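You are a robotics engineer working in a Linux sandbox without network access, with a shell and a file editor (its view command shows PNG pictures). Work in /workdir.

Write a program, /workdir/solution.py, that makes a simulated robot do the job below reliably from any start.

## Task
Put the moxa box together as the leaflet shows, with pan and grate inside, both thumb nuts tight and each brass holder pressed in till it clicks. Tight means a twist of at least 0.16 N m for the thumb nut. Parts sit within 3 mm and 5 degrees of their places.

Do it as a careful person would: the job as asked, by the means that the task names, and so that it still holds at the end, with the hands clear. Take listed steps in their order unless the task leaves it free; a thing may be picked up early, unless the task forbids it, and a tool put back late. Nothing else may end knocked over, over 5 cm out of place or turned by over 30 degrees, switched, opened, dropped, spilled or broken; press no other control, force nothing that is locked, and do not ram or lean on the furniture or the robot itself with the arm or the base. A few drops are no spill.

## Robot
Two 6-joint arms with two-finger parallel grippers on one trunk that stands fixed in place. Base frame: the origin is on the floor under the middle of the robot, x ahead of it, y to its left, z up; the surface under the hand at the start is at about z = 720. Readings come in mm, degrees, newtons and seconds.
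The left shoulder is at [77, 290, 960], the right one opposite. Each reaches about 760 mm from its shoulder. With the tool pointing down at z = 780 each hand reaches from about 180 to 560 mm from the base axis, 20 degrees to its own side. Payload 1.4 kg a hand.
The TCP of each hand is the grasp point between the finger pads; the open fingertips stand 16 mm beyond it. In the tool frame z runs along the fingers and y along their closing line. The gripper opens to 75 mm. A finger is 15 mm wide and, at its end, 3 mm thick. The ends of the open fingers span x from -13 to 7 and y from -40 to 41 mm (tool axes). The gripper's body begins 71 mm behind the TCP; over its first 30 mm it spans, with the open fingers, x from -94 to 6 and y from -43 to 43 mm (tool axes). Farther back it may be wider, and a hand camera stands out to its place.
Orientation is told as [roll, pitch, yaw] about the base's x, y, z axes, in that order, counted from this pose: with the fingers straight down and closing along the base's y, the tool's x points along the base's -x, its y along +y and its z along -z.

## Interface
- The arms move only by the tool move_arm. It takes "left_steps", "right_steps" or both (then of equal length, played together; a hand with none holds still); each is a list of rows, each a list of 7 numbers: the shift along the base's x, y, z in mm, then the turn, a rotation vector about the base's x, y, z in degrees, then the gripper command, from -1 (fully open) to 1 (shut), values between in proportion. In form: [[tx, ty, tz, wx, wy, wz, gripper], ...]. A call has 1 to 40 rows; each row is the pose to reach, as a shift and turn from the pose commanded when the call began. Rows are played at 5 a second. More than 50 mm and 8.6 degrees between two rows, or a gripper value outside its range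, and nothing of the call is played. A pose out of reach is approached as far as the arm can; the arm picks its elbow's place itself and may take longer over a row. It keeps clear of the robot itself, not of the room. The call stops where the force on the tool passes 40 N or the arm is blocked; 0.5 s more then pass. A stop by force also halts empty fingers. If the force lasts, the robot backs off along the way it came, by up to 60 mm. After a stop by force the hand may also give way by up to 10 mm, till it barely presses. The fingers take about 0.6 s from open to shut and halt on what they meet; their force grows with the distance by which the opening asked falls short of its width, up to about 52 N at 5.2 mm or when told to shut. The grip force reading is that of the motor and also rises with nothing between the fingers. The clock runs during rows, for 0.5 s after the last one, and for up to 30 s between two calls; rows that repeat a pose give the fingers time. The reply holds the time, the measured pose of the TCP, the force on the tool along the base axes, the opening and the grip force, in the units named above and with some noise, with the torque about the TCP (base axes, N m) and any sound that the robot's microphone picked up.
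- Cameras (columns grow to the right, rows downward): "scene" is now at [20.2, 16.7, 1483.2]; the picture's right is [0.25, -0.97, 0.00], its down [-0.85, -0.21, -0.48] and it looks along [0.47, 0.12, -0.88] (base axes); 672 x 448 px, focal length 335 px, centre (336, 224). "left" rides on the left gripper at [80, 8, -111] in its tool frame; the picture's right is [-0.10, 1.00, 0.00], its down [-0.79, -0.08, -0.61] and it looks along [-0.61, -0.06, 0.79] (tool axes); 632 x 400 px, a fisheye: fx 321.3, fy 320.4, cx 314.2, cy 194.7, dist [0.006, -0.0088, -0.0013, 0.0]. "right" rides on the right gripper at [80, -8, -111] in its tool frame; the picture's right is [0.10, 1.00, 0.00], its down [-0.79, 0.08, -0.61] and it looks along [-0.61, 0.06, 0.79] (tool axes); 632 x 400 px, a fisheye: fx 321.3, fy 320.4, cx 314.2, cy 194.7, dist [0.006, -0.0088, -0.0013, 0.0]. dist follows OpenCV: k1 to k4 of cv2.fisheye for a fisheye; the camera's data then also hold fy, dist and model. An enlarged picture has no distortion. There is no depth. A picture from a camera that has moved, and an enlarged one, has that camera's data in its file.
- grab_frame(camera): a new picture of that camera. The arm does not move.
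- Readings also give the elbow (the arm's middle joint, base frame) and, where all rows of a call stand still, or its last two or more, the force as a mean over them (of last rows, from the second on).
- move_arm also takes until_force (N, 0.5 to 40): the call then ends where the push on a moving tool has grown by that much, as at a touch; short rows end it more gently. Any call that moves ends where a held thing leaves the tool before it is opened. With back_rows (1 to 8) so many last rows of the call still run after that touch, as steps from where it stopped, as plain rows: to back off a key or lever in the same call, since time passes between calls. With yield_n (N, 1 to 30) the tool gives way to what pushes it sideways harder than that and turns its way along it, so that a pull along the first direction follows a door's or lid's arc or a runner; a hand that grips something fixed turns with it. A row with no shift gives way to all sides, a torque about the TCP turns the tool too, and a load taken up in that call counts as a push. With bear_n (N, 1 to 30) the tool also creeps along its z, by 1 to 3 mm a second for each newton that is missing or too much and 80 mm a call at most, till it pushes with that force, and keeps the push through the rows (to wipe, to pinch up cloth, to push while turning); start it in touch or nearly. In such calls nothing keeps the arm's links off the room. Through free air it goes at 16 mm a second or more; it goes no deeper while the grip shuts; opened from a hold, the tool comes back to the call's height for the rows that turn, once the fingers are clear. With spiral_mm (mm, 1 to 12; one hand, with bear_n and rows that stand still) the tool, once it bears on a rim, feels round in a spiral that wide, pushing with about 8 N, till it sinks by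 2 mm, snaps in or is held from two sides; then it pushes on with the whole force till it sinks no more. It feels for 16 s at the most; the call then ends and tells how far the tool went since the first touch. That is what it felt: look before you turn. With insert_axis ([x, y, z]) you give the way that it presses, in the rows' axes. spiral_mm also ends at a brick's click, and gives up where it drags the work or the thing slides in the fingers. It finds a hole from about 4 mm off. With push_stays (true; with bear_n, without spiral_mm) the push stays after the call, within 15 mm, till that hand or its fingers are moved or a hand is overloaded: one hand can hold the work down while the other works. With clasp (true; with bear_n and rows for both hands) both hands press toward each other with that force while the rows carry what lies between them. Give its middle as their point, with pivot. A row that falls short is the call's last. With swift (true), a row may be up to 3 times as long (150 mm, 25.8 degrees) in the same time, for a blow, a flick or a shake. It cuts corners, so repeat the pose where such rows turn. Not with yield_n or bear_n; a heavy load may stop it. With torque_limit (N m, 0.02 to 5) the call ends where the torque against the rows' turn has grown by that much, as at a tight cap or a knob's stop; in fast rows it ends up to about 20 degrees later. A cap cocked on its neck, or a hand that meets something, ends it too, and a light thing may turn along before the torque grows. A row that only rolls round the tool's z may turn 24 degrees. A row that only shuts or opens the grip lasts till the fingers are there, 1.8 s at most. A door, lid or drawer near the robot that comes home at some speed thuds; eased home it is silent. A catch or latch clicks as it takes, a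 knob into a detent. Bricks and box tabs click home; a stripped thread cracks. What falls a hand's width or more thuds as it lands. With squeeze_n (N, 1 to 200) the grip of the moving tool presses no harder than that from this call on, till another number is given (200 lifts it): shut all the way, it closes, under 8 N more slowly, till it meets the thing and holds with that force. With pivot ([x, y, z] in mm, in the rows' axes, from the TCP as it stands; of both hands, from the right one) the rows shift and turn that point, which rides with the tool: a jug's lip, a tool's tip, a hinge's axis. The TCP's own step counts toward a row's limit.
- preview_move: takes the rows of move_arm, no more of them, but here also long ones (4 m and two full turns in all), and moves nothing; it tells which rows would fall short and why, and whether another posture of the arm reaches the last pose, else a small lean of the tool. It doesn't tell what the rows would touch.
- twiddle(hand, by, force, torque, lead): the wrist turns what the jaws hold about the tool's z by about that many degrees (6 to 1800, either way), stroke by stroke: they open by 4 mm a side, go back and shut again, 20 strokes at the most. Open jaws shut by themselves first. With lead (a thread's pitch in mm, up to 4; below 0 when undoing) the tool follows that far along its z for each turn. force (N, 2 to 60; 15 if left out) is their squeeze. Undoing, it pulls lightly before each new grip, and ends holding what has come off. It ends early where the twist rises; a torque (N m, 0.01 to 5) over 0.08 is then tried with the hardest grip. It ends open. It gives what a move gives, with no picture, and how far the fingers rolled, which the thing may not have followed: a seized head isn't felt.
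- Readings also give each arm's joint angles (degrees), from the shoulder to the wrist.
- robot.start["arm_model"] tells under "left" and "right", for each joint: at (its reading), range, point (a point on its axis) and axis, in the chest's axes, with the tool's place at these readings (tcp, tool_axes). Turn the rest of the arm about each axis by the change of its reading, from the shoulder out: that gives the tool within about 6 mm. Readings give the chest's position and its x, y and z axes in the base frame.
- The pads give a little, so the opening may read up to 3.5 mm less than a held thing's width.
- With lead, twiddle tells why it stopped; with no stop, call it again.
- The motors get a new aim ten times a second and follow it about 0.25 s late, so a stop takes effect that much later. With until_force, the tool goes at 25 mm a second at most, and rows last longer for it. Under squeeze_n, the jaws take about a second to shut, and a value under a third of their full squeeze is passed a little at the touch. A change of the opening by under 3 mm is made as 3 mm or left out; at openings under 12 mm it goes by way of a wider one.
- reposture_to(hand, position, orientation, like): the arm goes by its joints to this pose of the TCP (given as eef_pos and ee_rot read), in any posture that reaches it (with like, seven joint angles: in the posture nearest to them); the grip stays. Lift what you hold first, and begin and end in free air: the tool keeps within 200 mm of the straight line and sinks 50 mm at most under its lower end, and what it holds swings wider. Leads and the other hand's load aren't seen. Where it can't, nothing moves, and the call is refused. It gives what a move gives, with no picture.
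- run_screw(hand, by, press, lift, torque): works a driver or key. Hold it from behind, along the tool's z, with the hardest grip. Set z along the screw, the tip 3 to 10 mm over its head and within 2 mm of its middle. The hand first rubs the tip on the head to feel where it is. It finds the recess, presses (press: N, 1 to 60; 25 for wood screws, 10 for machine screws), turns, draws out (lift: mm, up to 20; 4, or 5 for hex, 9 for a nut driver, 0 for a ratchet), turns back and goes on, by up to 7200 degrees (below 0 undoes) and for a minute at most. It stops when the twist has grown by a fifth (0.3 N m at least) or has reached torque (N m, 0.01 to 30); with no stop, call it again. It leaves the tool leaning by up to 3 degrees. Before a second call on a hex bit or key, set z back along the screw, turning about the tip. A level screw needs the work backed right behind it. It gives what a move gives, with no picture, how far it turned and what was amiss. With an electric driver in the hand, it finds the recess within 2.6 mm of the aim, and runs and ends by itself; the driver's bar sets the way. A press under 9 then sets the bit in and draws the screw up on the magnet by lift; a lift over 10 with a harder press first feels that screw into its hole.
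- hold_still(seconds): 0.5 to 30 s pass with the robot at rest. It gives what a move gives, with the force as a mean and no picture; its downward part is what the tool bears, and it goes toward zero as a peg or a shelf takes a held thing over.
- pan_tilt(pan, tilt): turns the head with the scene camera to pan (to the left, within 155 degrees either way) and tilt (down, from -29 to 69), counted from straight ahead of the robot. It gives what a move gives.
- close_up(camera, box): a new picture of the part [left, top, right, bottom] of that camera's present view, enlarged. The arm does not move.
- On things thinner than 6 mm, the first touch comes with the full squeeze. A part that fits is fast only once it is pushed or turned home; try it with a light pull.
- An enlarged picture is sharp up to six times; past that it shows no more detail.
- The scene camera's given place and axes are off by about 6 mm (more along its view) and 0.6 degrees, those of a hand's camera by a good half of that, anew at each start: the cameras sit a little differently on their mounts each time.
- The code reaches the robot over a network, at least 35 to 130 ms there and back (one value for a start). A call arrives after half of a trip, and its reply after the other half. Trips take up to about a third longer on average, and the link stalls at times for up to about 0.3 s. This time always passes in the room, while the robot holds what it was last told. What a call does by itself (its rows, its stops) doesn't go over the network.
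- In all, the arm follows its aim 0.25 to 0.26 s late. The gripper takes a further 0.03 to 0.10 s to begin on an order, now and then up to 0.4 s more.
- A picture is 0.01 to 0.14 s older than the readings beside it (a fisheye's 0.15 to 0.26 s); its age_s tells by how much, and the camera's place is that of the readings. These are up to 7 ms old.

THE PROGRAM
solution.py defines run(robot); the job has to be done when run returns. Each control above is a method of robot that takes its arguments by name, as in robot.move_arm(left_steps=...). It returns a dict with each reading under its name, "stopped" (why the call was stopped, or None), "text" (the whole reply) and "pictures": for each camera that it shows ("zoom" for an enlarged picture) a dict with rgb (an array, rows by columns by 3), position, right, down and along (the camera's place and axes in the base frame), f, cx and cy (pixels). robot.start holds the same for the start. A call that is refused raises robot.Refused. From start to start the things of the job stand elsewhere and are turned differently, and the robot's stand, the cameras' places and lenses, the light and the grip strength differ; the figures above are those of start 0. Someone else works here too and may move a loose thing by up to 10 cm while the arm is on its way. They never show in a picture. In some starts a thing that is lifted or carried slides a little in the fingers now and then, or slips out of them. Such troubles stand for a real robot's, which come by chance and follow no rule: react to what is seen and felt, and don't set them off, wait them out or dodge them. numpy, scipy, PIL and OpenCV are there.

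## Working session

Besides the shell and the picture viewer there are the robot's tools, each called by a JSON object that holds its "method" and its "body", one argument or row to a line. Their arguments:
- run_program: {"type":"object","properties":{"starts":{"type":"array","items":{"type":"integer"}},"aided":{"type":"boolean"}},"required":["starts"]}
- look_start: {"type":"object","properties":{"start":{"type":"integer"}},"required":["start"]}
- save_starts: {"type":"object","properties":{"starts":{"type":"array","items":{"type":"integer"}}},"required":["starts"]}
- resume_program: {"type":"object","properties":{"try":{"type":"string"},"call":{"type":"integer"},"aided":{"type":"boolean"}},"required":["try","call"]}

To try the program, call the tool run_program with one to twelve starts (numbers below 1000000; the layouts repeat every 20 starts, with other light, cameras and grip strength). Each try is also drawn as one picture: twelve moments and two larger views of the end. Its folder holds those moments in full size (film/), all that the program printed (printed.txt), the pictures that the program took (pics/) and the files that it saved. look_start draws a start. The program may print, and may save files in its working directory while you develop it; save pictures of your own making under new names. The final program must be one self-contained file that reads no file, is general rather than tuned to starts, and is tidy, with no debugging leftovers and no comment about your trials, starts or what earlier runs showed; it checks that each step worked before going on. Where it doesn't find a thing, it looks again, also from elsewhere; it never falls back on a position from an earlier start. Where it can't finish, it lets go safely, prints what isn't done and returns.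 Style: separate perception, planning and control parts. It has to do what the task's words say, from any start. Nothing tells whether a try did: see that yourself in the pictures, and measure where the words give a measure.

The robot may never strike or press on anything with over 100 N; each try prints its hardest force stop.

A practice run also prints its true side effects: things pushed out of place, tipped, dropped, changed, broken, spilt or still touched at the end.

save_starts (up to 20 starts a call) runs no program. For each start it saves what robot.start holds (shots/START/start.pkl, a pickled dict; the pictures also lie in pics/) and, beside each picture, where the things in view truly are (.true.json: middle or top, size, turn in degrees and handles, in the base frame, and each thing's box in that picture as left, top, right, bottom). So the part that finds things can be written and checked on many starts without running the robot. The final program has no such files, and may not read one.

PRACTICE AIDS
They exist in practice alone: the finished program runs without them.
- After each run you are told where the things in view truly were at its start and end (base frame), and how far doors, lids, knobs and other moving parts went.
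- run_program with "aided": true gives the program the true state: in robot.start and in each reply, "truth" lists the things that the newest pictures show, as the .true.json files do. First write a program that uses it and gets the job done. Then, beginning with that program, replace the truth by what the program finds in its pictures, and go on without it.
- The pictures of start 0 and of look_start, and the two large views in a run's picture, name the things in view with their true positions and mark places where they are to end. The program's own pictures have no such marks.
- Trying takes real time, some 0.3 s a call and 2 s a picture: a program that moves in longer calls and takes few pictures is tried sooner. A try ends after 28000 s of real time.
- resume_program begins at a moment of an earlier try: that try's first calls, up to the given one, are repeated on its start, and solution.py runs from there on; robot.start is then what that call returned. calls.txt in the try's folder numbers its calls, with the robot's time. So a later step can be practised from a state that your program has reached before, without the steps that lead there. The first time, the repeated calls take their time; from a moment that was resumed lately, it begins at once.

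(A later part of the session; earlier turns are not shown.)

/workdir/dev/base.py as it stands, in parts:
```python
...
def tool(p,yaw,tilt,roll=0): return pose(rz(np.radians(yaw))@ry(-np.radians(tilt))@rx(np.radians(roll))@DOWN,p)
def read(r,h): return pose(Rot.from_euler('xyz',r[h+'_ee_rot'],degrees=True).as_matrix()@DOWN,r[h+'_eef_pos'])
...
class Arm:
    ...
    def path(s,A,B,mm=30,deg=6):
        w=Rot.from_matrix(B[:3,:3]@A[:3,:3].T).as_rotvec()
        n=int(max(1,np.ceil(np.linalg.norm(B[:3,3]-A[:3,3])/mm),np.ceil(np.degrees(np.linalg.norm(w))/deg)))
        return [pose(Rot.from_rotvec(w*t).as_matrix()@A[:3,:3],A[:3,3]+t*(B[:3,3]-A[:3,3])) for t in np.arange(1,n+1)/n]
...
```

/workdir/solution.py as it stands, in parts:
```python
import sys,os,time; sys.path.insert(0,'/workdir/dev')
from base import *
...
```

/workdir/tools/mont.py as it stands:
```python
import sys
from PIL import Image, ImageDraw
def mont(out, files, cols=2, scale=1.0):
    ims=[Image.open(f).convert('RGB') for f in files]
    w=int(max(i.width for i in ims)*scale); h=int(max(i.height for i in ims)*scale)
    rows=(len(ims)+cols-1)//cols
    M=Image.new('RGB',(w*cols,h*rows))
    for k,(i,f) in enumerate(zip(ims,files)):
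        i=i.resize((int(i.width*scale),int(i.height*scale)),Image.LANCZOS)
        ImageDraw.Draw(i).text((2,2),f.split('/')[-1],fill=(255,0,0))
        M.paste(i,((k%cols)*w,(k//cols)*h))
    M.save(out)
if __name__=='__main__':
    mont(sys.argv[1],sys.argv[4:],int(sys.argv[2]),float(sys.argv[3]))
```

View /workdir/v/a.png

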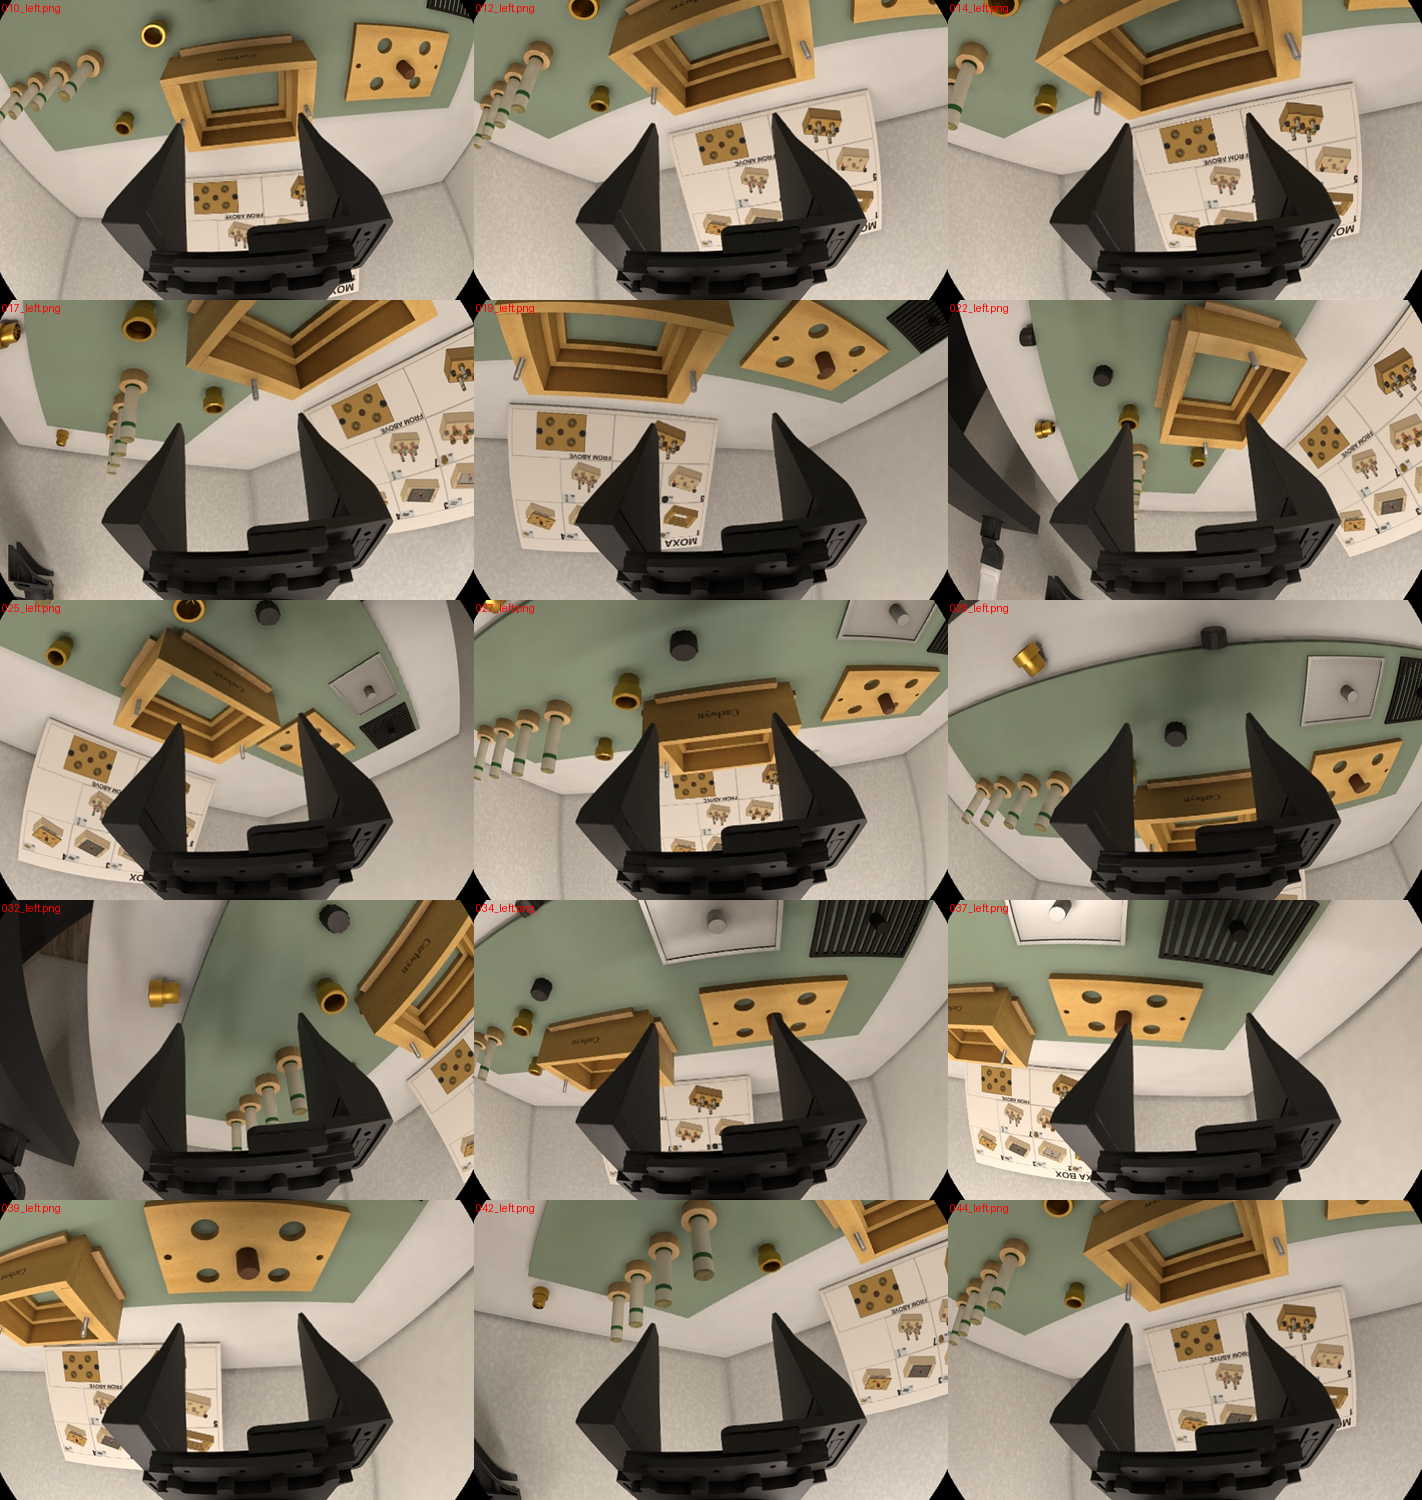

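```bash
cd /workdir; python3 tools/mont.py v/a.png 2 1 runs/005_start0/pics/0{75,77,80,45}_zoom.png; cat runs/005_start0/pics/045_zoom.json; echo; cat runs/005_start0/pics/044_left.json
```

```text
{"position": [399.3, 189.9, 956.1], "right": [0.3463, 0.9368, 0.0488], "down": [0.3376, -0.173, 0.9252], "along": [0.8752, -0.3041, -0.3763], "f": 953.2, "cx": 309.8, "cy": 406.9, "age_s": 0.202}
{"position": [399.3, 189.9, 956.1], "right": [0.3463, 0.9368, 0.0488], "down": [0.3376, -0.173, 0.9252], "along": [0.8752, -0.3041, -0.3763], "f": 321.3, "cx": 314.2, "cy": 194.7, "fy": 320.4, "dist": [0.006, -0.0088, -0.0013, 0.0], "model": "fisheye", "age_s": 0.209}
```

View /workdir/v/a.png

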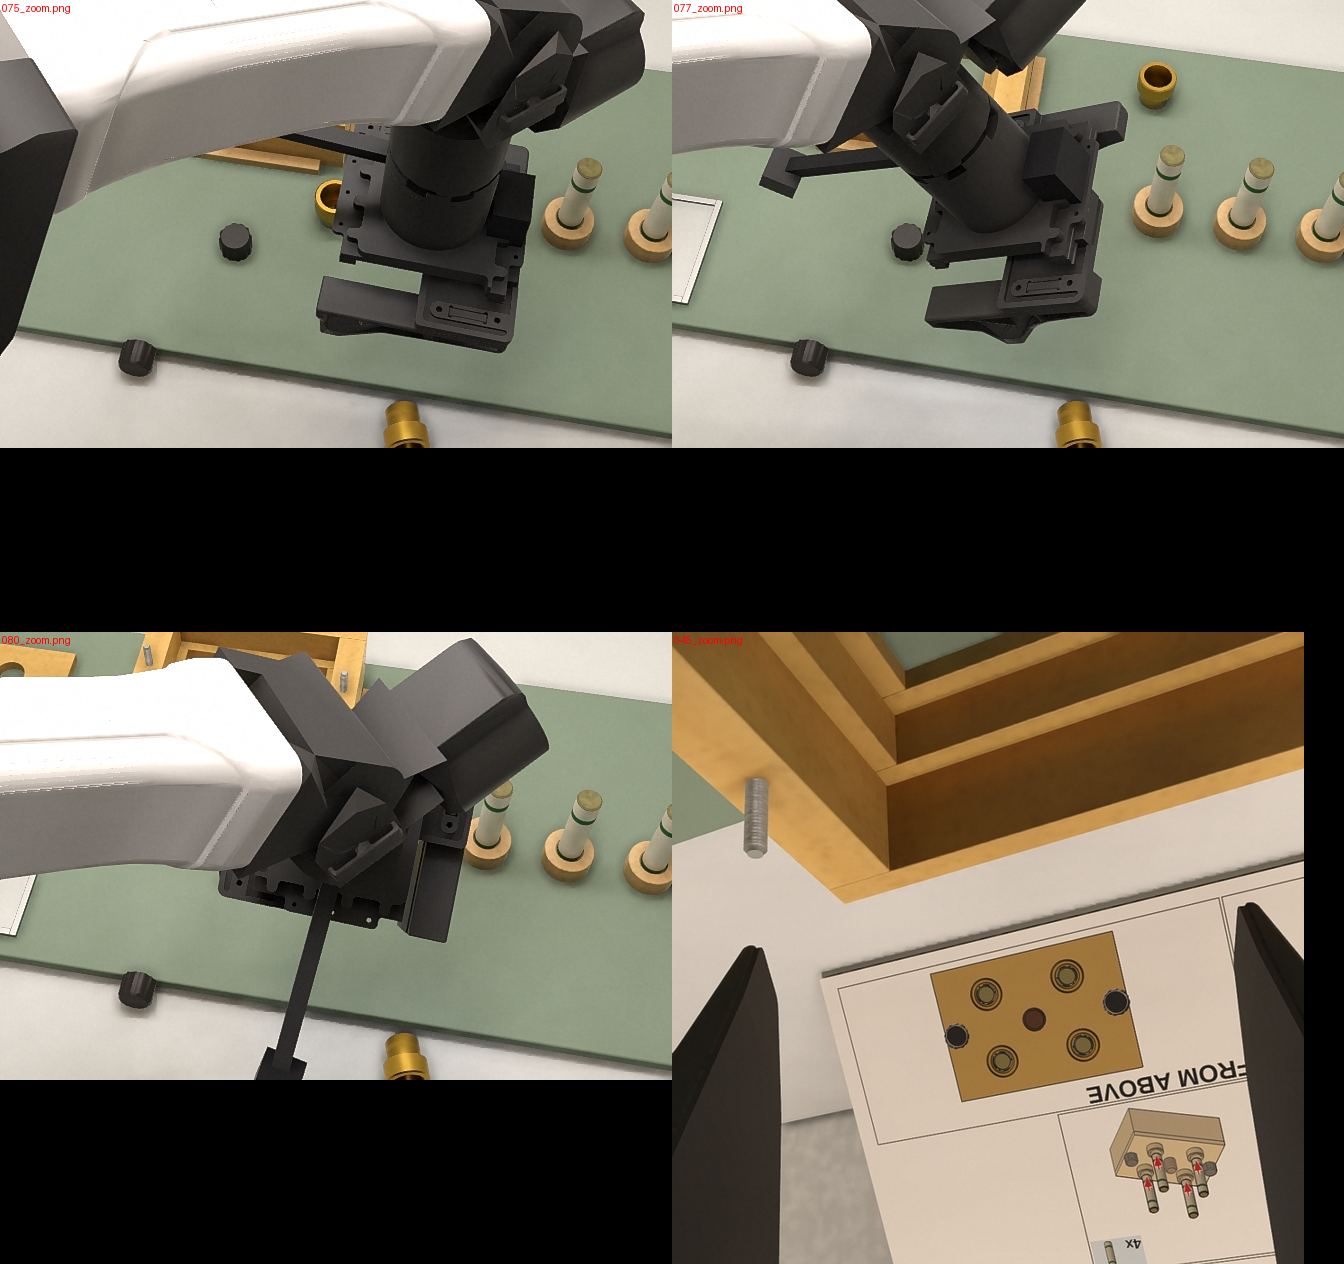

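```bash
cd /workdir
cat > dev/tri.py <<'EOF'
import sys; sys.path.insert(0,'dev')
from base import *
import cv2
log=pickle.load(open('runs/005_start0/log.pkl','rb'))
for i,(k,r,f) in enumerate(log[:3]):
    p=f['pictures']['zoom']
    cv2.imwrite(f'v/z{i}.png',cv2.resize(p['rgb'][:,:,::-1],None,fx=2,fy=2,interpolation=cv2.INTER_CUBIC))
print(log[3][2].keys())
EOF
python3 dev/tri.py
```

```text
dict_keys(['stopped', 'text', 'taken', 'truth', 'pictures'])
```

View /workdir/v/z0.png

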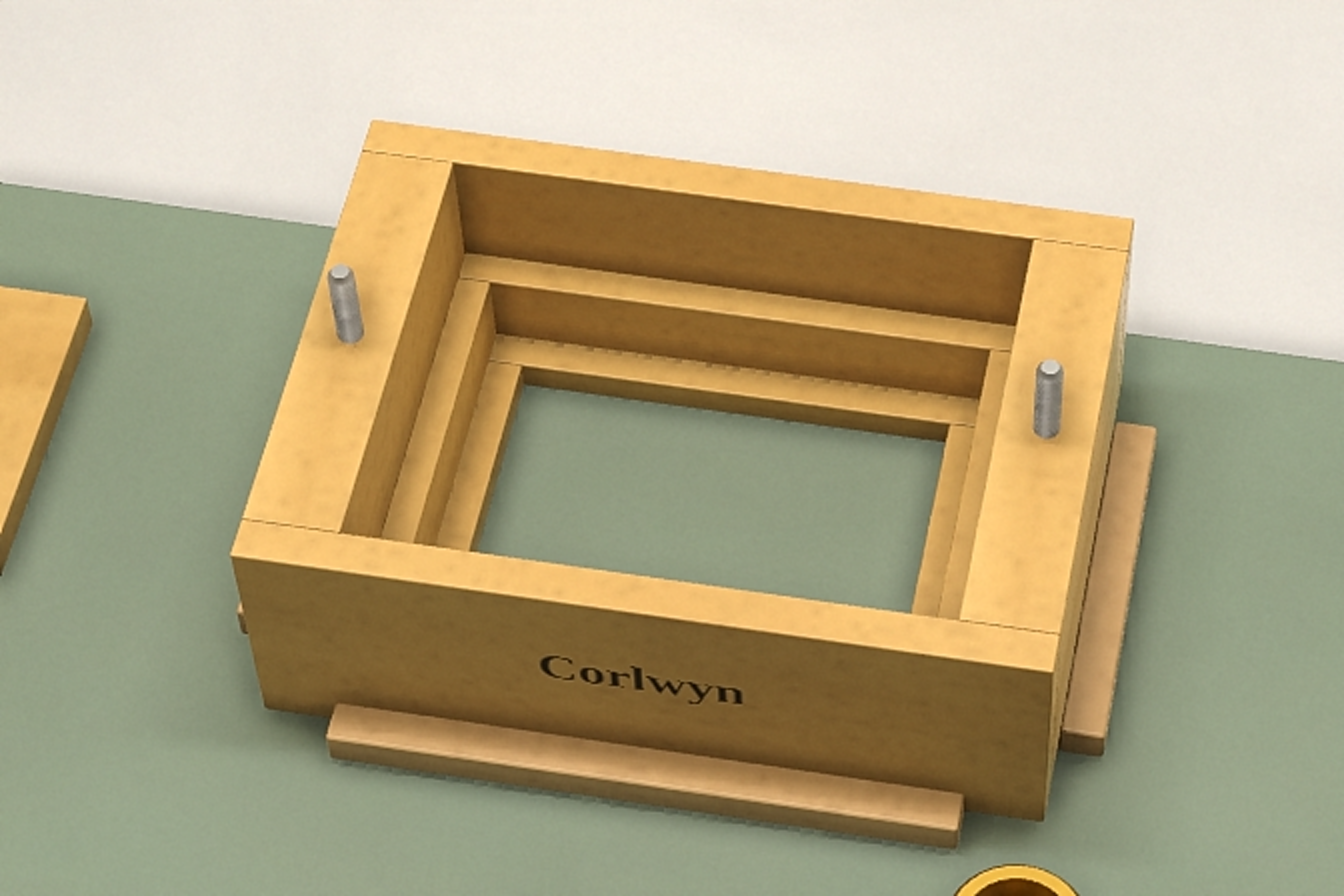

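```bash
cd /workdir; mkdir -p src; cat > src/00_head.py <<'EOF'
"""Puts the moxa box together: pan, grate, lid, two thumb nuts, four brass holders, four sticks.

Lengths are in mm, forces in N and angles in radians, unless a name or comment says degrees.
The parts of this file, in order: geometry, the kit, perception, planning, control, the job.
"""
import itertools
from dataclasses import dataclass, field

import cv2
import numpy as np
from scipy.spatial.transform import Rotation

EOF
cat > src/10_geometry.py <<'EOF'

# ======================================================================================
# Geometry
# ======================================================================================

rad, deg, norm, inv = np.radians, np.degrees, np.linalg.norm, np.linalg.inv
UP = np.array([0.0, 0.0, 1.0])


def unit(v):
    return v / np.maximum(norm(v, axis=-1, keepdims=True), 1e-9)


def rot_x(a):
    c, s = np.cos(a), np.sin(a)
    return np.array([[1, 0, 0], [0, c, -s], [0, s, c]])


def rot_y(a):
    c, s = np.cos(a), np.sin(a)
    return np.array([[c, 0, s], [0, 1, 0], [-s, 0, c]])


def rot_z(a):
    c, s = np.cos(a), np.sin(a)
    return np.array([[c, -s, 0], [s, c, 0], [0, 0, 1]])


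def rot_of(vector):
    return cv2.Rodrigues(np.asarray(vector, float))[0]


def rot_vector(R):
    return Rotation.from_matrix(R).as_rotvec()


def rot_between(a, b):
    """The smallest rotation that takes the direction a to the direction b."""
    axis = np.cross(a, b)
    return rot_of(unit(axis) * np.arctan2(norm(axis), a @ b))


def angle_between(a, b):
    return np.arctan2(norm(np.cross(a, b)), a @ b)


def wrap(angle, period=2 * np.pi):
    return (angle + period / 2) % period - period / 2


def pose(R=None, at=(0, 0, 0)):
    T = np.eye(4)
    if R is not None:
        T[:3, :3] = R
    T[:3, 3] = at
    return T


def apply(T, points):
    return np.asarray(points, float) @ T[:3, :3].T + T[:3, 3]


def shifted(T, by):
    return pose(T[:3, :3], T[:3, 3] + by)


def turned(T, R, about):
    """The pose T turned by R about a point."""
    return pose(R @ T[:3, :3], about + R @ (T[:3, 3] - about))


def moved(T, step, about):
    """The pose T after a step: a shift, and a rotation vector about a point."""
    return shifted(turned(T, rot_of(step[3:]), about), step[:3])


def step_between(A, B, about):
    """The step about a point that takes the pose A to the pose B."""
    D = B @ inv(A)
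    return np.r_[apply(D, about) - about, rot_vector(D[:3, :3])]


def between(A, B, t):
    return moved(A, t * step_between(A, B, A[:3, 3]), A[:3, 3])


def heading(v):
    return np.arctan2(v[1], v[0])


class Rect:
    """A rectangular outline in a plane."""

    def __init__(self, size_x, size_y, x=0.0, y=0.0):
        self.half = np.array([size_x, size_y]) / 2
        self.centre = np.array([x, y], float)
        self.reach = norm(self.half)

    def distance(self, xy):
        d = np.abs(xy - self.centre) - self.half
        return norm(np.maximum(d, 0), axis=-1) + np.minimum(d.max(-1), 0)

    def normal(self, xy):
        p = xy - self.centre
        return np.sign(p) * np.eye(2)[(np.abs(p) - self.half).argmax(-1)]

    def span(self, origin, rays):
        """Where rays enter and leave the outline."""
        a = (self.centre - self.half - origin) / rays
        b = (self.centre + self.half - origin) / rays
        return np.minimum(a, b).max(-1), np.maximum(a, b).min(-1)

    def uprights(self, eye):
        """Where a solid with this outline shows upright edges."""
        return self.centre + self.half * np.array([[1, 1], [-1, 1], [-1, -1], [1, -1]])

    def rim(self, spacing):
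        """Points along the outline, and its direction at each."""
        corners = self.uprights(None)
        points, along = [], []
        for a, b in zip(corners, np.roll(corners, -1, 0)):
            t = spread(norm(b - a), spacing)[:, None]
            points.append(a + t * (b - a))
            along.append(np.tile(unit(b - a), (len(t), 1)))
        return np.vstack(points), np.vstack(along)


class Disc:
    """A round outline in a plane."""

    def __init__(self, diameter, x=0.0, y=0.0):
        self.reach = diameter / 2
        self.centre = np.array([x, y], float)

    def distance(self, xy):
        return norm(xy - self.centre, axis=-1) - self.reach

    def normal(self, xy):
        return unit(xy - self.centre)

    def span(self, origin, rays):
        p = origin - self.centre
        a, b = (rays * rays).sum(-1), rays @ p
        square = b * b - a * (p @ p - self.reach ** 2)
        root = np.sqrt(np.maximum(square, 0))
        return np.where(square > 0, (-b - root) / a, np.inf), np.where(square > 0, (-b + root) / a, -np.inf)

    def uprights(self, eye):
        to_eye = eye - self.centre
        if norm(to_eye) <= self.reach:
            return np.zeros((0, 2))
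        a = heading(to_eye) + np.array([-1, 1]) * np.arccos(self.reach / norm(to_eye))
        return self.centre + self.reach * np.c_[np.cos(a), np.sin(a)]

    def rim(self, spacing):
        a = 2 * np.pi * spread(2 * np.pi * self.reach, spacing, least=10)
        return self.centre + self.reach * np.c_[np.cos(a), np.sin(a)], np.c_[-np.sin(a), np.cos(a)]


def spread(length, spacing, least=1):
    """Fractions that lie evenly along a length."""
    n = max(least, int(length / spacing))
    return (np.arange(n) + 0.5) / n


@dataclass(eq=False)
class Prism:
    """An outline drawn up from low to high, with holes right through it."""
    outline: object
    low: float
    high: float
    colour: tuple
    holes: tuple = ()
    sharp: bool = True          # whether its edges are exact enough to measure by

    def distance(self, points):
        side = self.outline.distance(points[..., :2])
        for hole in self.holes:
            side = np.maximum(side, -hole.distance(points[..., :2]))
        end = np.maximum(self.low - points[..., 2], points[..., 2] - self.high)
        return np.hypot(np.maximum(side, 0), np.maximum(end, 0)) + np.minimum(np.maximum(side, end), 0)

    def hit(self, origin, rays):
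        """How far each ray goes till it meets the solid, and the surface's normal there."""
        a, b = (self.low - origin[2]) / rays[:, 2], (self.high - origin[2]) / rays[:, 2]
        enter, leave = self.outline.span(origin[:2], rays[:, :2])
        near, far = np.maximum(np.minimum(a, b), enter), np.minimum(np.maximum(a, b), leave)
        met = np.flatnonzero((near < far) & (near > 0))
        depth, normals = np.full(len(rays), np.inf), np.zeros((len(rays), 3))
        if len(met):
            rays, near, far, side = rays[met], near[met], far[met], near[met] == enter[met]
            facing = np.outer(-np.sign(rays[:, 2]) * ~side, UP)
            facing[side, :2] = self.outline.normal(origin[:2] + near[side, None] * rays[side, :2])
            for hole in self.holes:
                enter, leave = hole.span(origin[:2], rays[:, :2])
                inside = (enter <= near) & (near <= leave)
                near = np.where(inside, leave, near)
                facing[inside, :2] = -hole.normal(origin[:2] + near[inside, None] * rays[inside, :2])
                facing[inside, 2] = 0
            depth[met], normals[met] = np.where(near < far, near, np.inf), facing
        return depth, normals

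    def edges(self, eye, spacing):
        """Points on all edges that may show from the eye, and the edge's direction at each."""
        points, along = [], []
        for outline in (self.outline, *self.holes):
            xy, direction = outline.rim(spacing)
            for z in (self.low, self.high):
                points.append(np.c_[xy, np.full(len(xy), z)])
                along.append(np.c_[direction, np.zeros(len(xy))])
            z = self.low + (self.high - self.low) * spread(self.high - self.low, spacing)
            for corner in outline.uprights(eye[:2]):
                points.append(np.c_[np.tile(corner, (len(z), 1)), z])
                along.append(np.tile(UP, (len(z), 1)))
        return np.vstack(points), np.vstack(along)


class Shape:
    """A rigid thing made of prisms; its z is up and its origin under its middle."""

    def __init__(self, name, prisms):
        self.name, self.prisms = name, prisms
        low, self.height = min(p.low for p in prisms), max(p.high for p in prisms)
        self.middle = UP * (low + self.height) / 2
        self.radius = max(norm(p.outline.centre) + p.outline.reach for p in prisms)
        self.reach = np.hypot(self.radius, (self.height - low) / 2)
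        self.round = all(isinstance(p.outline, Disc) for p in prisms)

    def skin(self, spacing):
        """Points on the outer edges and sides."""
        rings = []
        for p in self.prisms:
            xy = p.outline.rim(spacing)[0]
            for z in np.linspace(p.low, p.high, 2 + int((p.high - p.low) / spacing / 1.5)):
                rings.append(np.c_[xy, np.full(len(xy), z)])
        return np.vstack(rings)


@dataclass(eq=False)
class Body:
    """A shape at a pose."""
    shape: Shape
    pose: np.ndarray

    @property
    def middle(self):
        return apply(self.pose, self.shape.middle)

    @property
    def axis(self):
        return self.pose[:3, 2]

    def at(self, T):
        return Body(self.shape, T)

    def distance(self, points):
        local = (points - self.pose[:3, 3]) @ self.pose[:3, :3]
        return np.min([p.distance(local) for p in self.shape.prisms], axis=0)


def cast(bodies, eye, rays):
    """What unit rays from the eye meet: depth, shaded colour and the body's index (-1: nothing)."""
    depth, colour, index = np.full(len(rays), np.inf), np.zeros((len(rays), 3)), np.full(len(rays), -1)
    for i, body in enumerate(bodies):
        to_middle = body.middle - eye
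        near = np.flatnonzero(to_middle @ to_middle - (rays @ to_middle) ** 2 < body.shape.reach ** 2)
        if not len(near):
            continue
        R = body.pose[:3, :3]
        origin, local = (eye - body.pose[:3, 3]) @ R, rays[near] @ R + 1e-12
        for prism in body.shape.prisms:
            t, normals = prism.hit(origin, local)
            first = t < depth[near]
            k = near[first]
            depth[k], index[k] = t[first], i
            colour[k] = np.outer(0.62 + 0.38 * np.maximum(normals[first] @ R[2], -0.5), prism.colour)
    return depth, colour, index

EOF
cat > dev/man.py <<'EOF'
import sys; sys.path.insert(0,'dev')
from base import *
import cv2
from scipy.optimize import least_squares
log=pickle.load(open('runs/005_start0/log.pkl','rb'))
p=log[0][2]['pictures']['zoom']
def back(uv,z=None,x=None):
    u,v=np.array(uv)/2-0.25
    d=p['along']+p['right']*(u-p['cx'])/p['f']+p['down']*(v-p['cy'])/p['f']
    t=(z-p['position'][2])/d[2] if z is not None else (x-p['position'][0])/d[0]
    return np.round(p['position']+t*d,1)
for n,uv in dict(c1=(372,121),c2=(1134,219),c3=(1053,674),c4=(231,555),i1=(453,162),i2=(1033,239),i3=(960,619),i4=(341,531),s1=(348,335),s2=(1047,430)).items(): print(n,back(uv,796))
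x=back((453,162),796)[0]
print('ledge',back((465,253),x=x),back((490,282),x=x-8),back((496,333),x=x-8),back((521,365),x=x-16),back((524,384),x=x-16))
print(back((266,708),734),back((1044,821),734),back((331,756),734),back((957,848),734),back((327,738),744),back((963,795),744),back((1104,755),734),back((1156,427),744),back((1104,738),744))
for n,uv in dict(wood=(420,200),woodside=(800,700),green=(100,700),table=(800,60),cleat=(700,770),stud=(1047,400)).items(): print(n,p['rgb'][uv[1]//2,uv[0]//2])
EOF
python3 dev/man.py
```

```text
c1 [635.8 235.3 796. ]
c2 [636.5  56.9 796. ]
c3 [508.5  56.8 796. ]
c4 [508.9 234.9 796. ]
i1 [626.7 213.8 796. ]
i2 [626.6  78.7 796. ]
i3 [519.2  78.2 796. ]
i4 [519.2 213.2 796. ]
s1 [572.4 225.1 796. ]
s2 [572.7  67.5 796. ]
ledge [626.7 213.7 764. ] [618.7 205.7 764.3] [618.7 205.7 745.5] [610.7 197.9 744.7] [610.7 197.6 737.6]
[511.3 235.6 734. ] [511.6  56.8 734. ] [501.1 217.8 734. ] [501.2  74.8 734. ] [499.4 217.1 744. ] [508.8  74.9 744. ] [531.4  46.1 734. ] [618.7  46.4 744. ] [529.2  46.3 744. ]
wood [247 198 115]
woodside [120  91  46]
green [151 164 137]
table [244 237 223]
cleat [173 131  80]
stud [156 150 141]
```

```bash
cd /workdir; cat > src/30_fit.py <<'EOF'

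# ======================================================================================
# Perception: pictures, and fitting solids to their edges
# ======================================================================================

TONES = np.array([[0.2, 1.2, 0.0], [0.2, -1.2, 0.8], [0.2, 0.0, -0.8]], np.float32)   # brightness, two hues


class View:
    """A picture with its lens, and the pose (right, down, along) that its camera is taken to have."""

    def __init__(self, picture):
        self.rgb = np.asarray(picture["rgb"], np.float32)
        self.size = np.array(self.rgb.shape[1::-1])
        self.focal = np.array([picture["f"], picture.get("fy", picture["f"])], float)
        self.centre = np.array([picture["cx"], picture["cy"]]) - 0.5
        self.fisheye = picture.get("model") == "fisheye"
        self.bend = np.r_[1.0, picture["dist"]][::-1] if self.fisheye else None
        axes = np.c_[picture["right"], picture["down"], picture["along"]]
        self.given = pose(Rotation.from_matrix(axes).as_matrix(), picture["position"])
        self.pose = self.given
        self.hidden = np.zeros(self.rgb.shape[:2], np.uint8)
        self.tones = cv2.GaussianBlur(self.rgb @ TONES, (0, 0), 0.7)

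    @property
    def eye(self):
        return self.pose[:3, 3]

    def project(self, points):
        p = (np.asarray(points, float) - self.eye) @ self.pose[:3, :3]
        if not self.fisheye:
            return self.centre + self.focal * p[..., :2] / np.maximum(p[..., 2:], 1.0)
        off_axis = np.arctan2(norm(p[..., :2], axis=-1, keepdims=True), p[..., 2:]).clip(0, 1.5)
        return self.centre + self.focal * unit(p[..., :2]) * off_axis * np.polyval(self.bend, off_axis ** 2)

    def rays(self, pixels):
        p = (np.asarray(pixels, float) - self.centre) / self.focal
        if not self.fisheye:
            return unit(np.concatenate([p, np.ones_like(p[..., :1])], -1)) @ self.pose[:3, :3].T
        bent = off_axis = norm(p, axis=-1, keepdims=True)
        for _ in range(3):
            off_axis = bent / np.polyval(self.bend, off_axis ** 2)
        return np.concatenate([unit(p) * np.sin(off_axis), np.cos(off_axis)], -1) @ self.pose[:3, :3].T

    def on_level(self, pixels, z):
        """Where the rays of these pixels meet a level plane."""
        rays = self.rays(pixels)
        return self.eye + rays * (z - self.eye[2]) / np.minimum(rays[..., 2:], -1e-3)

    def scale(self, point):
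        """Pixels to a millimetre at a point."""
        return self.focal[0] / norm(point - self.eye)

    def shows(self, pixels, border=3):
        inside = np.all((pixels >= border) & (pixels < self.size - 1 - border), axis=-1)
        column, row = np.moveaxis(np.clip(np.rint(pixels), 0, self.size - 1).astype(int), -1, 0)
        return inside & (self.hidden[row, column] == 0)

    def hide(self, points):
        """Marks the outline round these points as covered by the robot."""
        pixels = self.project(points).clip(-5000, 5000).astype(np.int32)
        cv2.fillConvexPoly(self.hidden, cv2.convexHull(pixels), 1)

    def sample(self, image, pixels):
        flat = pixels.astype(np.float32).reshape(len(pixels), -1, 2)
        values = cv2.remap(image, flat, None, cv2.INTER_LINEAR, borderMode=cv2.BORDER_REPLICATE)
        return values.reshape(*pixels.shape[:-1], *image.shape[2:])


class Edges:
    """The edges that some bodies should show in a view, and what the picture has near each of them."""

    def __init__(self, view, bodies, others, search, spacing=7.0):
        self.view = view
        points, along, owner = [np.zeros((0, 3))], [np.zeros((0, 3))], [np.zeros(0, int)]
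        for i, body in enumerate(bodies):
            eye = apply(inv(body.pose), view.eye)
            step = min(spacing / view.scale(body.middle), body.shape.reach / 6)
            for prism in body.shape.prisms:
                if prism.sharp:
                    p, d = prism.edges(eye, step)
                    points.append(apply(body.pose, p))
                    along.append(d @ body.pose[:3, :3].T)
                    owner.append(np.full(len(p), i))
        points, along, owner = np.vstack(points), np.vstack(along), np.concatenate(owner)
        pixels = view.project(points)
        along = unit(view.project(points + 0.1 * along) - pixels)
        across = along[:, ::-1] * [1, -1]
        keep = np.flatnonzero(view.shows(pixels + 2 * across) & view.shows(pixels - 2 * across))
        everything = [*bodies, *others]
        depth = cast(everything, view.eye, unit(points[keep] - view.eye))[0]
        keep = keep[depth > norm(points[keep] - view.eye, axis=1) - 0.7]
        sides = [cast(everything, view.eye, view.rays(pixels[keep] + s * across[keep])) for s in (-1.3, 1.3)]
        contrast = (sides[1][1] - sides[0][1]) @ TONES
        clear = (norm(contrast, axis=1) > 9) & (sides[0][2] >= 0) & (sides[1][2] >= 0)
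        keep = keep[clear]
        self.points, self.pixels, self.across, self.owner = points[keep], pixels[keep], across[keep], owner[keep]
        self.offsets = self.strengths = np.zeros((0, 1))
        if len(keep):
            self.find(along[keep], contrast[clear], search)

    def __len__(self):
        return len(self.points)

    def find(self, along, contrast, search):
        """Notes, across each edge, the few steps in the picture that are most like the one expected."""
        s = np.arange(-search - 1.5, search + 1.6, 0.5)
        line = self.pixels[:, None] + s[:, None] * self.across[:, None]
        tones = sum(self.view.sample(self.view.tones, line + t * along[:, None]) for t in (-1.2, 0, 1.2)) / 3
        steps, s = tones[:, 4:] - tones[:, :-4], s[2:-2]
        size = norm(steps, axis=2)
        likeness = np.einsum("nsk,nk->ns", steps, unit(contrast)) / np.maximum(size, 1e-6)
        before, here, after = size[:, :-2], size[:, 1:-1], size[:, 2:]
        peak = (here >= before) & (here > after) & self.view.shows(line[:, 3:-3], 2)
        wanted = np.clip(0.3 * norm(contrast, axis=1, keepdims=True), 7, 20)
        strength = peak * np.clip((here - 2) / wanted, 0, 1) ** 2 * np.clip((likeness[:, 1:-1] - 0.2) / 0.5, 0, 1)
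        place = s[1:-1] + 0.25 * (after - before) / np.maximum(2 * here - before - after, 1e-6)
        best = np.argsort(-strength * (1 + here / 100), axis=1)[:, :4]
        self.offsets = np.take_along_axis(place, best, 1).clip(-99, 99)
        self.strengths = np.take_along_axis(strength, best, 1)

    def slopes(self, about):
        """How each edge moves across itself, in pixels, with a step of its body about a point."""
        by_shift = np.stack([((self.view.project(self.points + 0.1 * e) - self.pixels) * self.across).sum(1) * 10
                             for e in np.eye(3)], 1)
        return np.c_[by_shift, np.cross(self.points - about, by_shift)]

    def pull(self, moves, blur):
        """For edges moved by so much: how far off the picture's steps lie, and how much each counts."""
        gaps = self.offsets - moves[:, None]
        weights = self.strengths * np.exp(-0.5 * (gaps / blur) ** 2)
        total = weights.sum(1)
        return (weights * gaps).sum(1) / np.maximum(total, 1e-9), total / (total + 0.15)

    def match(self, blur=1.0):
        """For each edge, from 0 to 1, how well the picture bears it out."""
        return (self.strengths * np.exp(-0.5 * (self.offsets / blur) ** 2)).max(1, initial=0)


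def spreads(shift, turn):
    """The covariance of a step with these spreads, in mm and degrees, along the base's axes."""
    return np.diag(np.r_[np.ones(3) * shift, np.ones(3) * rad(turn)] ** 2)


def solve_step(edge_sets, about, doubt, so_far, blur):
    """The step that brings edges onto their pictures, and the information that the pictures hold on it."""
    edge_sets = [e for e in edge_sets if len(e)]
    slopes = [e.slopes(about) for e in edge_sets]
    step, prior = np.zeros(6), inv(doubt)
    for width in np.geomspace(blur, max(0.9, blur / 5), 10):
        information, gradient = np.zeros((6, 6)), np.zeros(6)
        for edges, J in zip(edge_sets, slopes):
            gaps, weights = edges.pull(J @ step, width)
            weights = weights / (0.35 * width) ** 2 / (1 + weights.sum() / 40)
            information += J.T @ (J * weights[:, None])
            gradient += J.T @ (weights * gaps)
        step += np.linalg.solve(information + prior, gradient - prior @ (step + so_far))
    return step, information


@dataclass
class Fit:
    pose: np.ndarray
    information: np.ndarray     # on a step about the point that the fit turned round
    match: float                # the share of the expected edges that the pictures show
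    count: int


def mean_match(edge_sets, blur):
    matches = np.concatenate([e.match(blur) for e in edge_sets])
    return (matches.mean() if len(matches) else 0.0), len(matches)


def fit_body(views, body, others, doubt, search):
    """Fits a body's pose to views; doubt is the covariance of its pose, search how far to look in mm."""
    T, about = body.pose, body.middle
    scale = max(view.scale(about) for view in views)
    for reach in (search * scale, search * scale / 2.5, 3.0):
        reach = max(reach, 3.0)
        edge_sets = [Edges(view, [body.at(T)], others, reach) for view in views]
        step, information = solve_step(edge_sets, about, doubt, step_between(body.pose, T, about), reach / 2)
        T = moved(T, step, about)
    edge_sets = [Edges(view, [body.at(T)], others, 3.0) for view in views]
    return Fit(T, information, *mean_match(edge_sets, max(1.0, 0.4 * scale)))


def fit_camera(views, landmarks, others, doubt, about, search):
    """Fits the common pose of views to landmarks; search is how far to look, in radians."""
    first = views[0].pose
    for reach in (search, search / 2.5, 0.0):
        pixels = [max(reach * view.focal[0], 3.0) for view in views]
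        edge_sets = [Edges(view, landmarks, others, p, 9.0) for view, p in zip(views, pixels)]
        so_far = step_between(views[0].pose, first, about)
        step, information = solve_step(edge_sets, about, doubt, so_far, max(pixels) / 2)
        for view in views:
            view.pose = inv(moved(np.eye(4), step, about)) @ view.pose
    edge_sets = [Edges(view, landmarks, others, 3.0, 9.0) for view in views]
    return Fit(views[0].pose, information, *mean_match(edge_sets, 1.0))

EOF
cat > src/20_kit.py <<'EOF'

# ======================================================================================
# The kit
# ======================================================================================

WOOD, BEECH, WALNUT = (240, 190, 108), (232, 186, 132), (115, 68, 48)
GREEN, WHITE, PAPER, BAND, HERB = (148, 163, 135), (232, 227, 216), (270, 264, 240), (60, 125, 75), (160, 148, 95)
STEEL, BLACK, BRASS = (205, 201, 192), (52, 50, 50), (200, 146, 30)

D = dict(bh=60, l1=8, l2=28, ix=108, iy=136, mx=92, my=120, lx=76, ly=104, sy=79, sd=6, sh=82,
         lt=8, hx=32, hy=42, hd=26, shd=8, kd=22, ch=10, cw=10, cg=0.5, cly=144, clx=88, rd=38, rh=18, ri=22,
         pt=1.5, prh=4, prw=4, pk=16, gt=4, gk=16, h1=18, hn=25.5, hb=22, nd=24)


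def make(D):
    globals().update(make_shapes(**D))


def make_shapes(bh, l1, l2, ix, iy, mx, my, lx, ly, sy, sd, sh, lt, hx, hy, hd, shd, kd, ch, cw, cg, cly, clx, rd, rh, ri,
                pt, prh, prw, pk, gt, gk, h1, hn, hb, nd):
    TABLE = Shape("table", [Prism(Rect(700, 1300), -30, 0, WHITE, sharp=False)])
    BOARD = Shape("board", [Prism(Rect(320, 860), 0, 14, GREEN)])
    BOX = Shape("box", [Prism(Rect(128, 180), 0, l1, WOOD, (Rect(lx, ly),)),
                        Prism(Rect(128, 180), l1, l2, WOOD, (Rect(mx, my),)),
                        Prism(Rect(128, 180), l2, bh, WOOD, (Rect(ix, iy),)),
                        *[Prism(Disc(sd, 0, s * sy), bh, sh, STEEL) for s in (-1, 1)]])
    CLEATS = Shape("cleats", [*[Prism(Rect(cw, cly, s * (64 + cg + cw / 2), 0), 0, ch, BEECH) for s in (-1, 1)],
                              *[Prism(Rect(clx, cw, 0, s * (90 + cg + cw / 2)), 0, ch, BEECH) for s in (-1, 1)]])
    STAND = Shape("stand", [Prism(Disc(rd), 0, rh, BEECH, (Disc(ri),))])
    LID = Shape("lid", [Prism(Rect(128, 180), 0, lt, WOOD, (*[Disc(hd, a * hx, b * hy) for a in (-1, 1) for b in (-1, 1)],
                                                           *[Disc(shd, 0, s * sy) for s in (-1, 1)])),
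                        Prism(Disc(kd), lt, 36, WALNUT)])
    PAN = Shape("pan", [Prism(Rect(90, 118), 0, pt, STEEL), Prism(Rect(90, 118), pt, prh, STEEL, (Rect(90 - 2 * prw, 118 - 2 * prw),)),
                        Prism(Disc(pk), pt, 18, STEEL)])
    GRATE = Shape("grate", [Prism(Rect(106, 134), 0, gt, BLACK), Prism(Disc(gk), gt, 18, BLACK)])
    NUT = Shape("thumb nut", [Prism(Disc(nd), 0, 18, BLACK)])
    HOLDER = Shape("brass holder", [Prism(Disc(hn), 0, h1, BRASS, (Disc(hb),)), Prism(Disc(31), h1, 32, BRASS, (Disc(hb),))])
    STICK = Shape("moxa stick", [Prism(Disc(18), 0, 90, PAPER)])
    return {k: v for k, v in locals().items() if k.isupper()}


make(D)
EOF
cat > tools/build.py <<'EOF'
import glob,sys
out=sys.argv[1] if len(sys.argv)>1 else '/workdir/dev/lib.py'
open(out,'w').write(''.join(open(f).read() for f in sorted(glob.glob('/workdir/src/*.py'))).rstrip()+'\n')
EOF
cat > dev/util.py <<'EOF'
import sys,json,pickle,time; sys.path.insert(0,'/workdir/dev')
import lib
from lib import *
np.set_printoptions(precision=2,suppress=True,linewidth=170)
def draw(view,bodies,others=(),k=2,crop=None,name=None,spacing=5):
    e=Edges(view,bodies,list(others),3,spacing)
    im=cv2.resize(view.rgb.clip(0,255).astype(np.uint8)[:,:,::-1],None,fx=k,fy=k,interpolation=cv2.INTER_CUBIC)
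    cs,_=cv2.findContours(cv2.resize(view.hidden,None,fx=k,fy=k,interpolation=cv2.INTER_NEAREST),cv2.RETR_LIST,cv2.CHAIN_APPROX_NONE)
    cv2.drawContours(im,cs,-1,(255,0,255),1)
    for p,m in zip(e.pixels,e.match()):
        cv2.circle(im,tuple(np.rint(((p+.5)*k-.5)*16).astype(int)),16,(255,60,0) if m>0.4 else (0,0,255),-1,cv2.LINE_AA,4)
    if crop is not None: im=im[int(crop[1]*k):int(crop[3]*k),int(crop[0]*k):int(crop[2]*k)]
    if name: cv2.imwrite(name,im)
    return im
def tile(ims,cols,name):
    h=max(i.shape[0] for i in ims);w=max(i.shape[1] for i in ims)
    M=np.zeros((h*((len(ims)+cols-1)//cols),w*cols,3),np.uint8)
    for k,i in enumerate(ims): M[k//cols*h:k//cols*h+i.shape[0],k%cols*w:k%cols*w+i.shape[1]]=i
    cv2.imwrite(name,M)
def loadpic(path):
    d=json.load(open(path.replace('.png','.json')));d['rgb']=cv2.imread(path)[:,:,::-1];return d
def fixtures(y0):
    return [Body(lib.BOARD,pose(at=(488,y0,720))),Body(lib.BOX,pose(at=(568,y0,734))),Body(lib.CLEATS,pose(at=(568,y0,734)))]+[Body(lib.STAND,pose(at=(478,y0-205-63*i,734))) for i in range(4)]
def homes(y0):
    return [Body(lib.LID,pose(at=(543,y0+250,734))),Body(lib.PAN,pose(at=(388,y0+190,734))),Body(lib.GRATE,pose(at=(393,y0+350,734)))]+[Body(lib.STICK,pose(at=(478,y0-205-63*i,734))) for i in range(4)]
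def table(y0=0): return Body(lib.TABLE,pose(at=(550,100,720)))
EOF
python3 tools/build.py; cat > dev/t1.py <<'EOF'
from util import *
log=pickle.load(open('runs/005_start0/log.pkl','rb'))
B=fixtures(150)+homes(150)+[Body(lib.HOLDER,pose(at=(591,-44,734))),Body(lib.HOLDER,pose(at=(458,60,734))),Body(lib.NUT,pose(at=(419,130,734)))]
ims=[]
views=[]
for k,r,f in log[3:18]:
    v=View(f['pictures']['left'])
    v.hidden[(cv2.GaussianBlur(v.rgb.max(2),(0,0),2)<70)&(np.arange(400)[:,None]>140)]=1
    v.hidden=cv2.dilate(v.hidden,np.ones((7,7)))
    tcp=np.array(r['left_eef_pos'])
    t=time.time()
    F=fit_camera([v],B,[table()],spreads(10,4),tcp,0.1)
    F=fit_camera([v],B,[table()],spreads(10,4),tcp,0.03)
    s=step_between(v.given,v.pose,tcp)
    print(np.r_[s[:3],deg(s[3:])],round(F.match,2),F.count,np.sqrt(np.diag(inv(F.information)))*[1,1,1,57,57,57],round(time.time()-t,2))
    ims.append(draw(v,B,[table()],1));views.append(v)
tile(ims[:12:2],2,'v/a.png')
pickle.dump([v.pose for v in views],open('dev/poses5.pkl','wb'))
EOF
python3 dev/t1.py
```

```text
[-4.6   1.21  1.51  0.12  0.26 -2.47] 0.73 979 [0.32 0.23 0.2  0.04 0.1  0.03] 0.32
[-4.99  0.78 -0.38  1.36  0.11 -2.59] 0.77 808 [0.24 0.16 0.18 0.05 0.07 0.04] 0.3
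[-4.63  1.12 -0.71  1.62  0.13 -2.34] 0.8 710 [0.16 0.12 0.11 0.04 0.06 0.05] 0.26
[-2.03  5.28 -0.39  1.19 -0.5  -2.04] 0.8 755 [0.18 0.16 0.14 0.04 0.06 0.04] 0.27
[-4.86 -2.77  0.15  1.37  1.25 -2.38] 0.74 684 [0.18 0.15 0.12 0.04 0.06 0.05] 0.19
[-1.51  1.68  2.62  0.05 -0.17 -2.5 ] 0.74 773 [0.27 0.19 0.26 0.06 0.08 0.04] 0.28
[-3.37 -1.98  1.8   1.    1.11 -2.44] 0.75 797 [0.23 0.19 0.22 0.05 0.07 0.04] 0.29
[-3.66  0.39  0.35  1.57  0.36 -2.64] 0.72 1107 [0.17 0.17 0.15 0.03 0.06 0.04] 0.3
[-2.05  0.06  3.22  0.15  0.17 -2.67] 0.73 994 [0.17 0.29 0.27 0.04 0.09 0.03] 0.3
[ 0.59  4.07  1.64  0.88  0.07 -2.37] 0.76 690 [0.18 0.19 0.32 0.05 0.08 0.04] 0.26
[-3.28 -1.32  2.02  0.63  0.41 -2.51] 0.74 826 [0.18 0.18 0.17 0.03 0.06 0.04] 0.27
[-3.02 -3.68  2.05 -0.03  0.84 -2.53] 0.71 553 [0.21 0.17 0.18 0.05 0.06 0.05] 0.21
[-5.87 -1.51  0.43  0.74  0.54 -1.91] 0.69 492 [0.2  0.19 0.15 0.04 0.07 0.06] 0.21
[-2.69  4.75 -2.05  1.59 -1.19 -1.86] 0.76 649 [0.26 0.22 0.22 0.05 0.08 0.06] 0.18
[-4.51  1.51 -0.03  1.36  0.04 -2.53] 0.77 810 [0.25 0.17 0.19 0.05 0.07 0.05] 0.28
```

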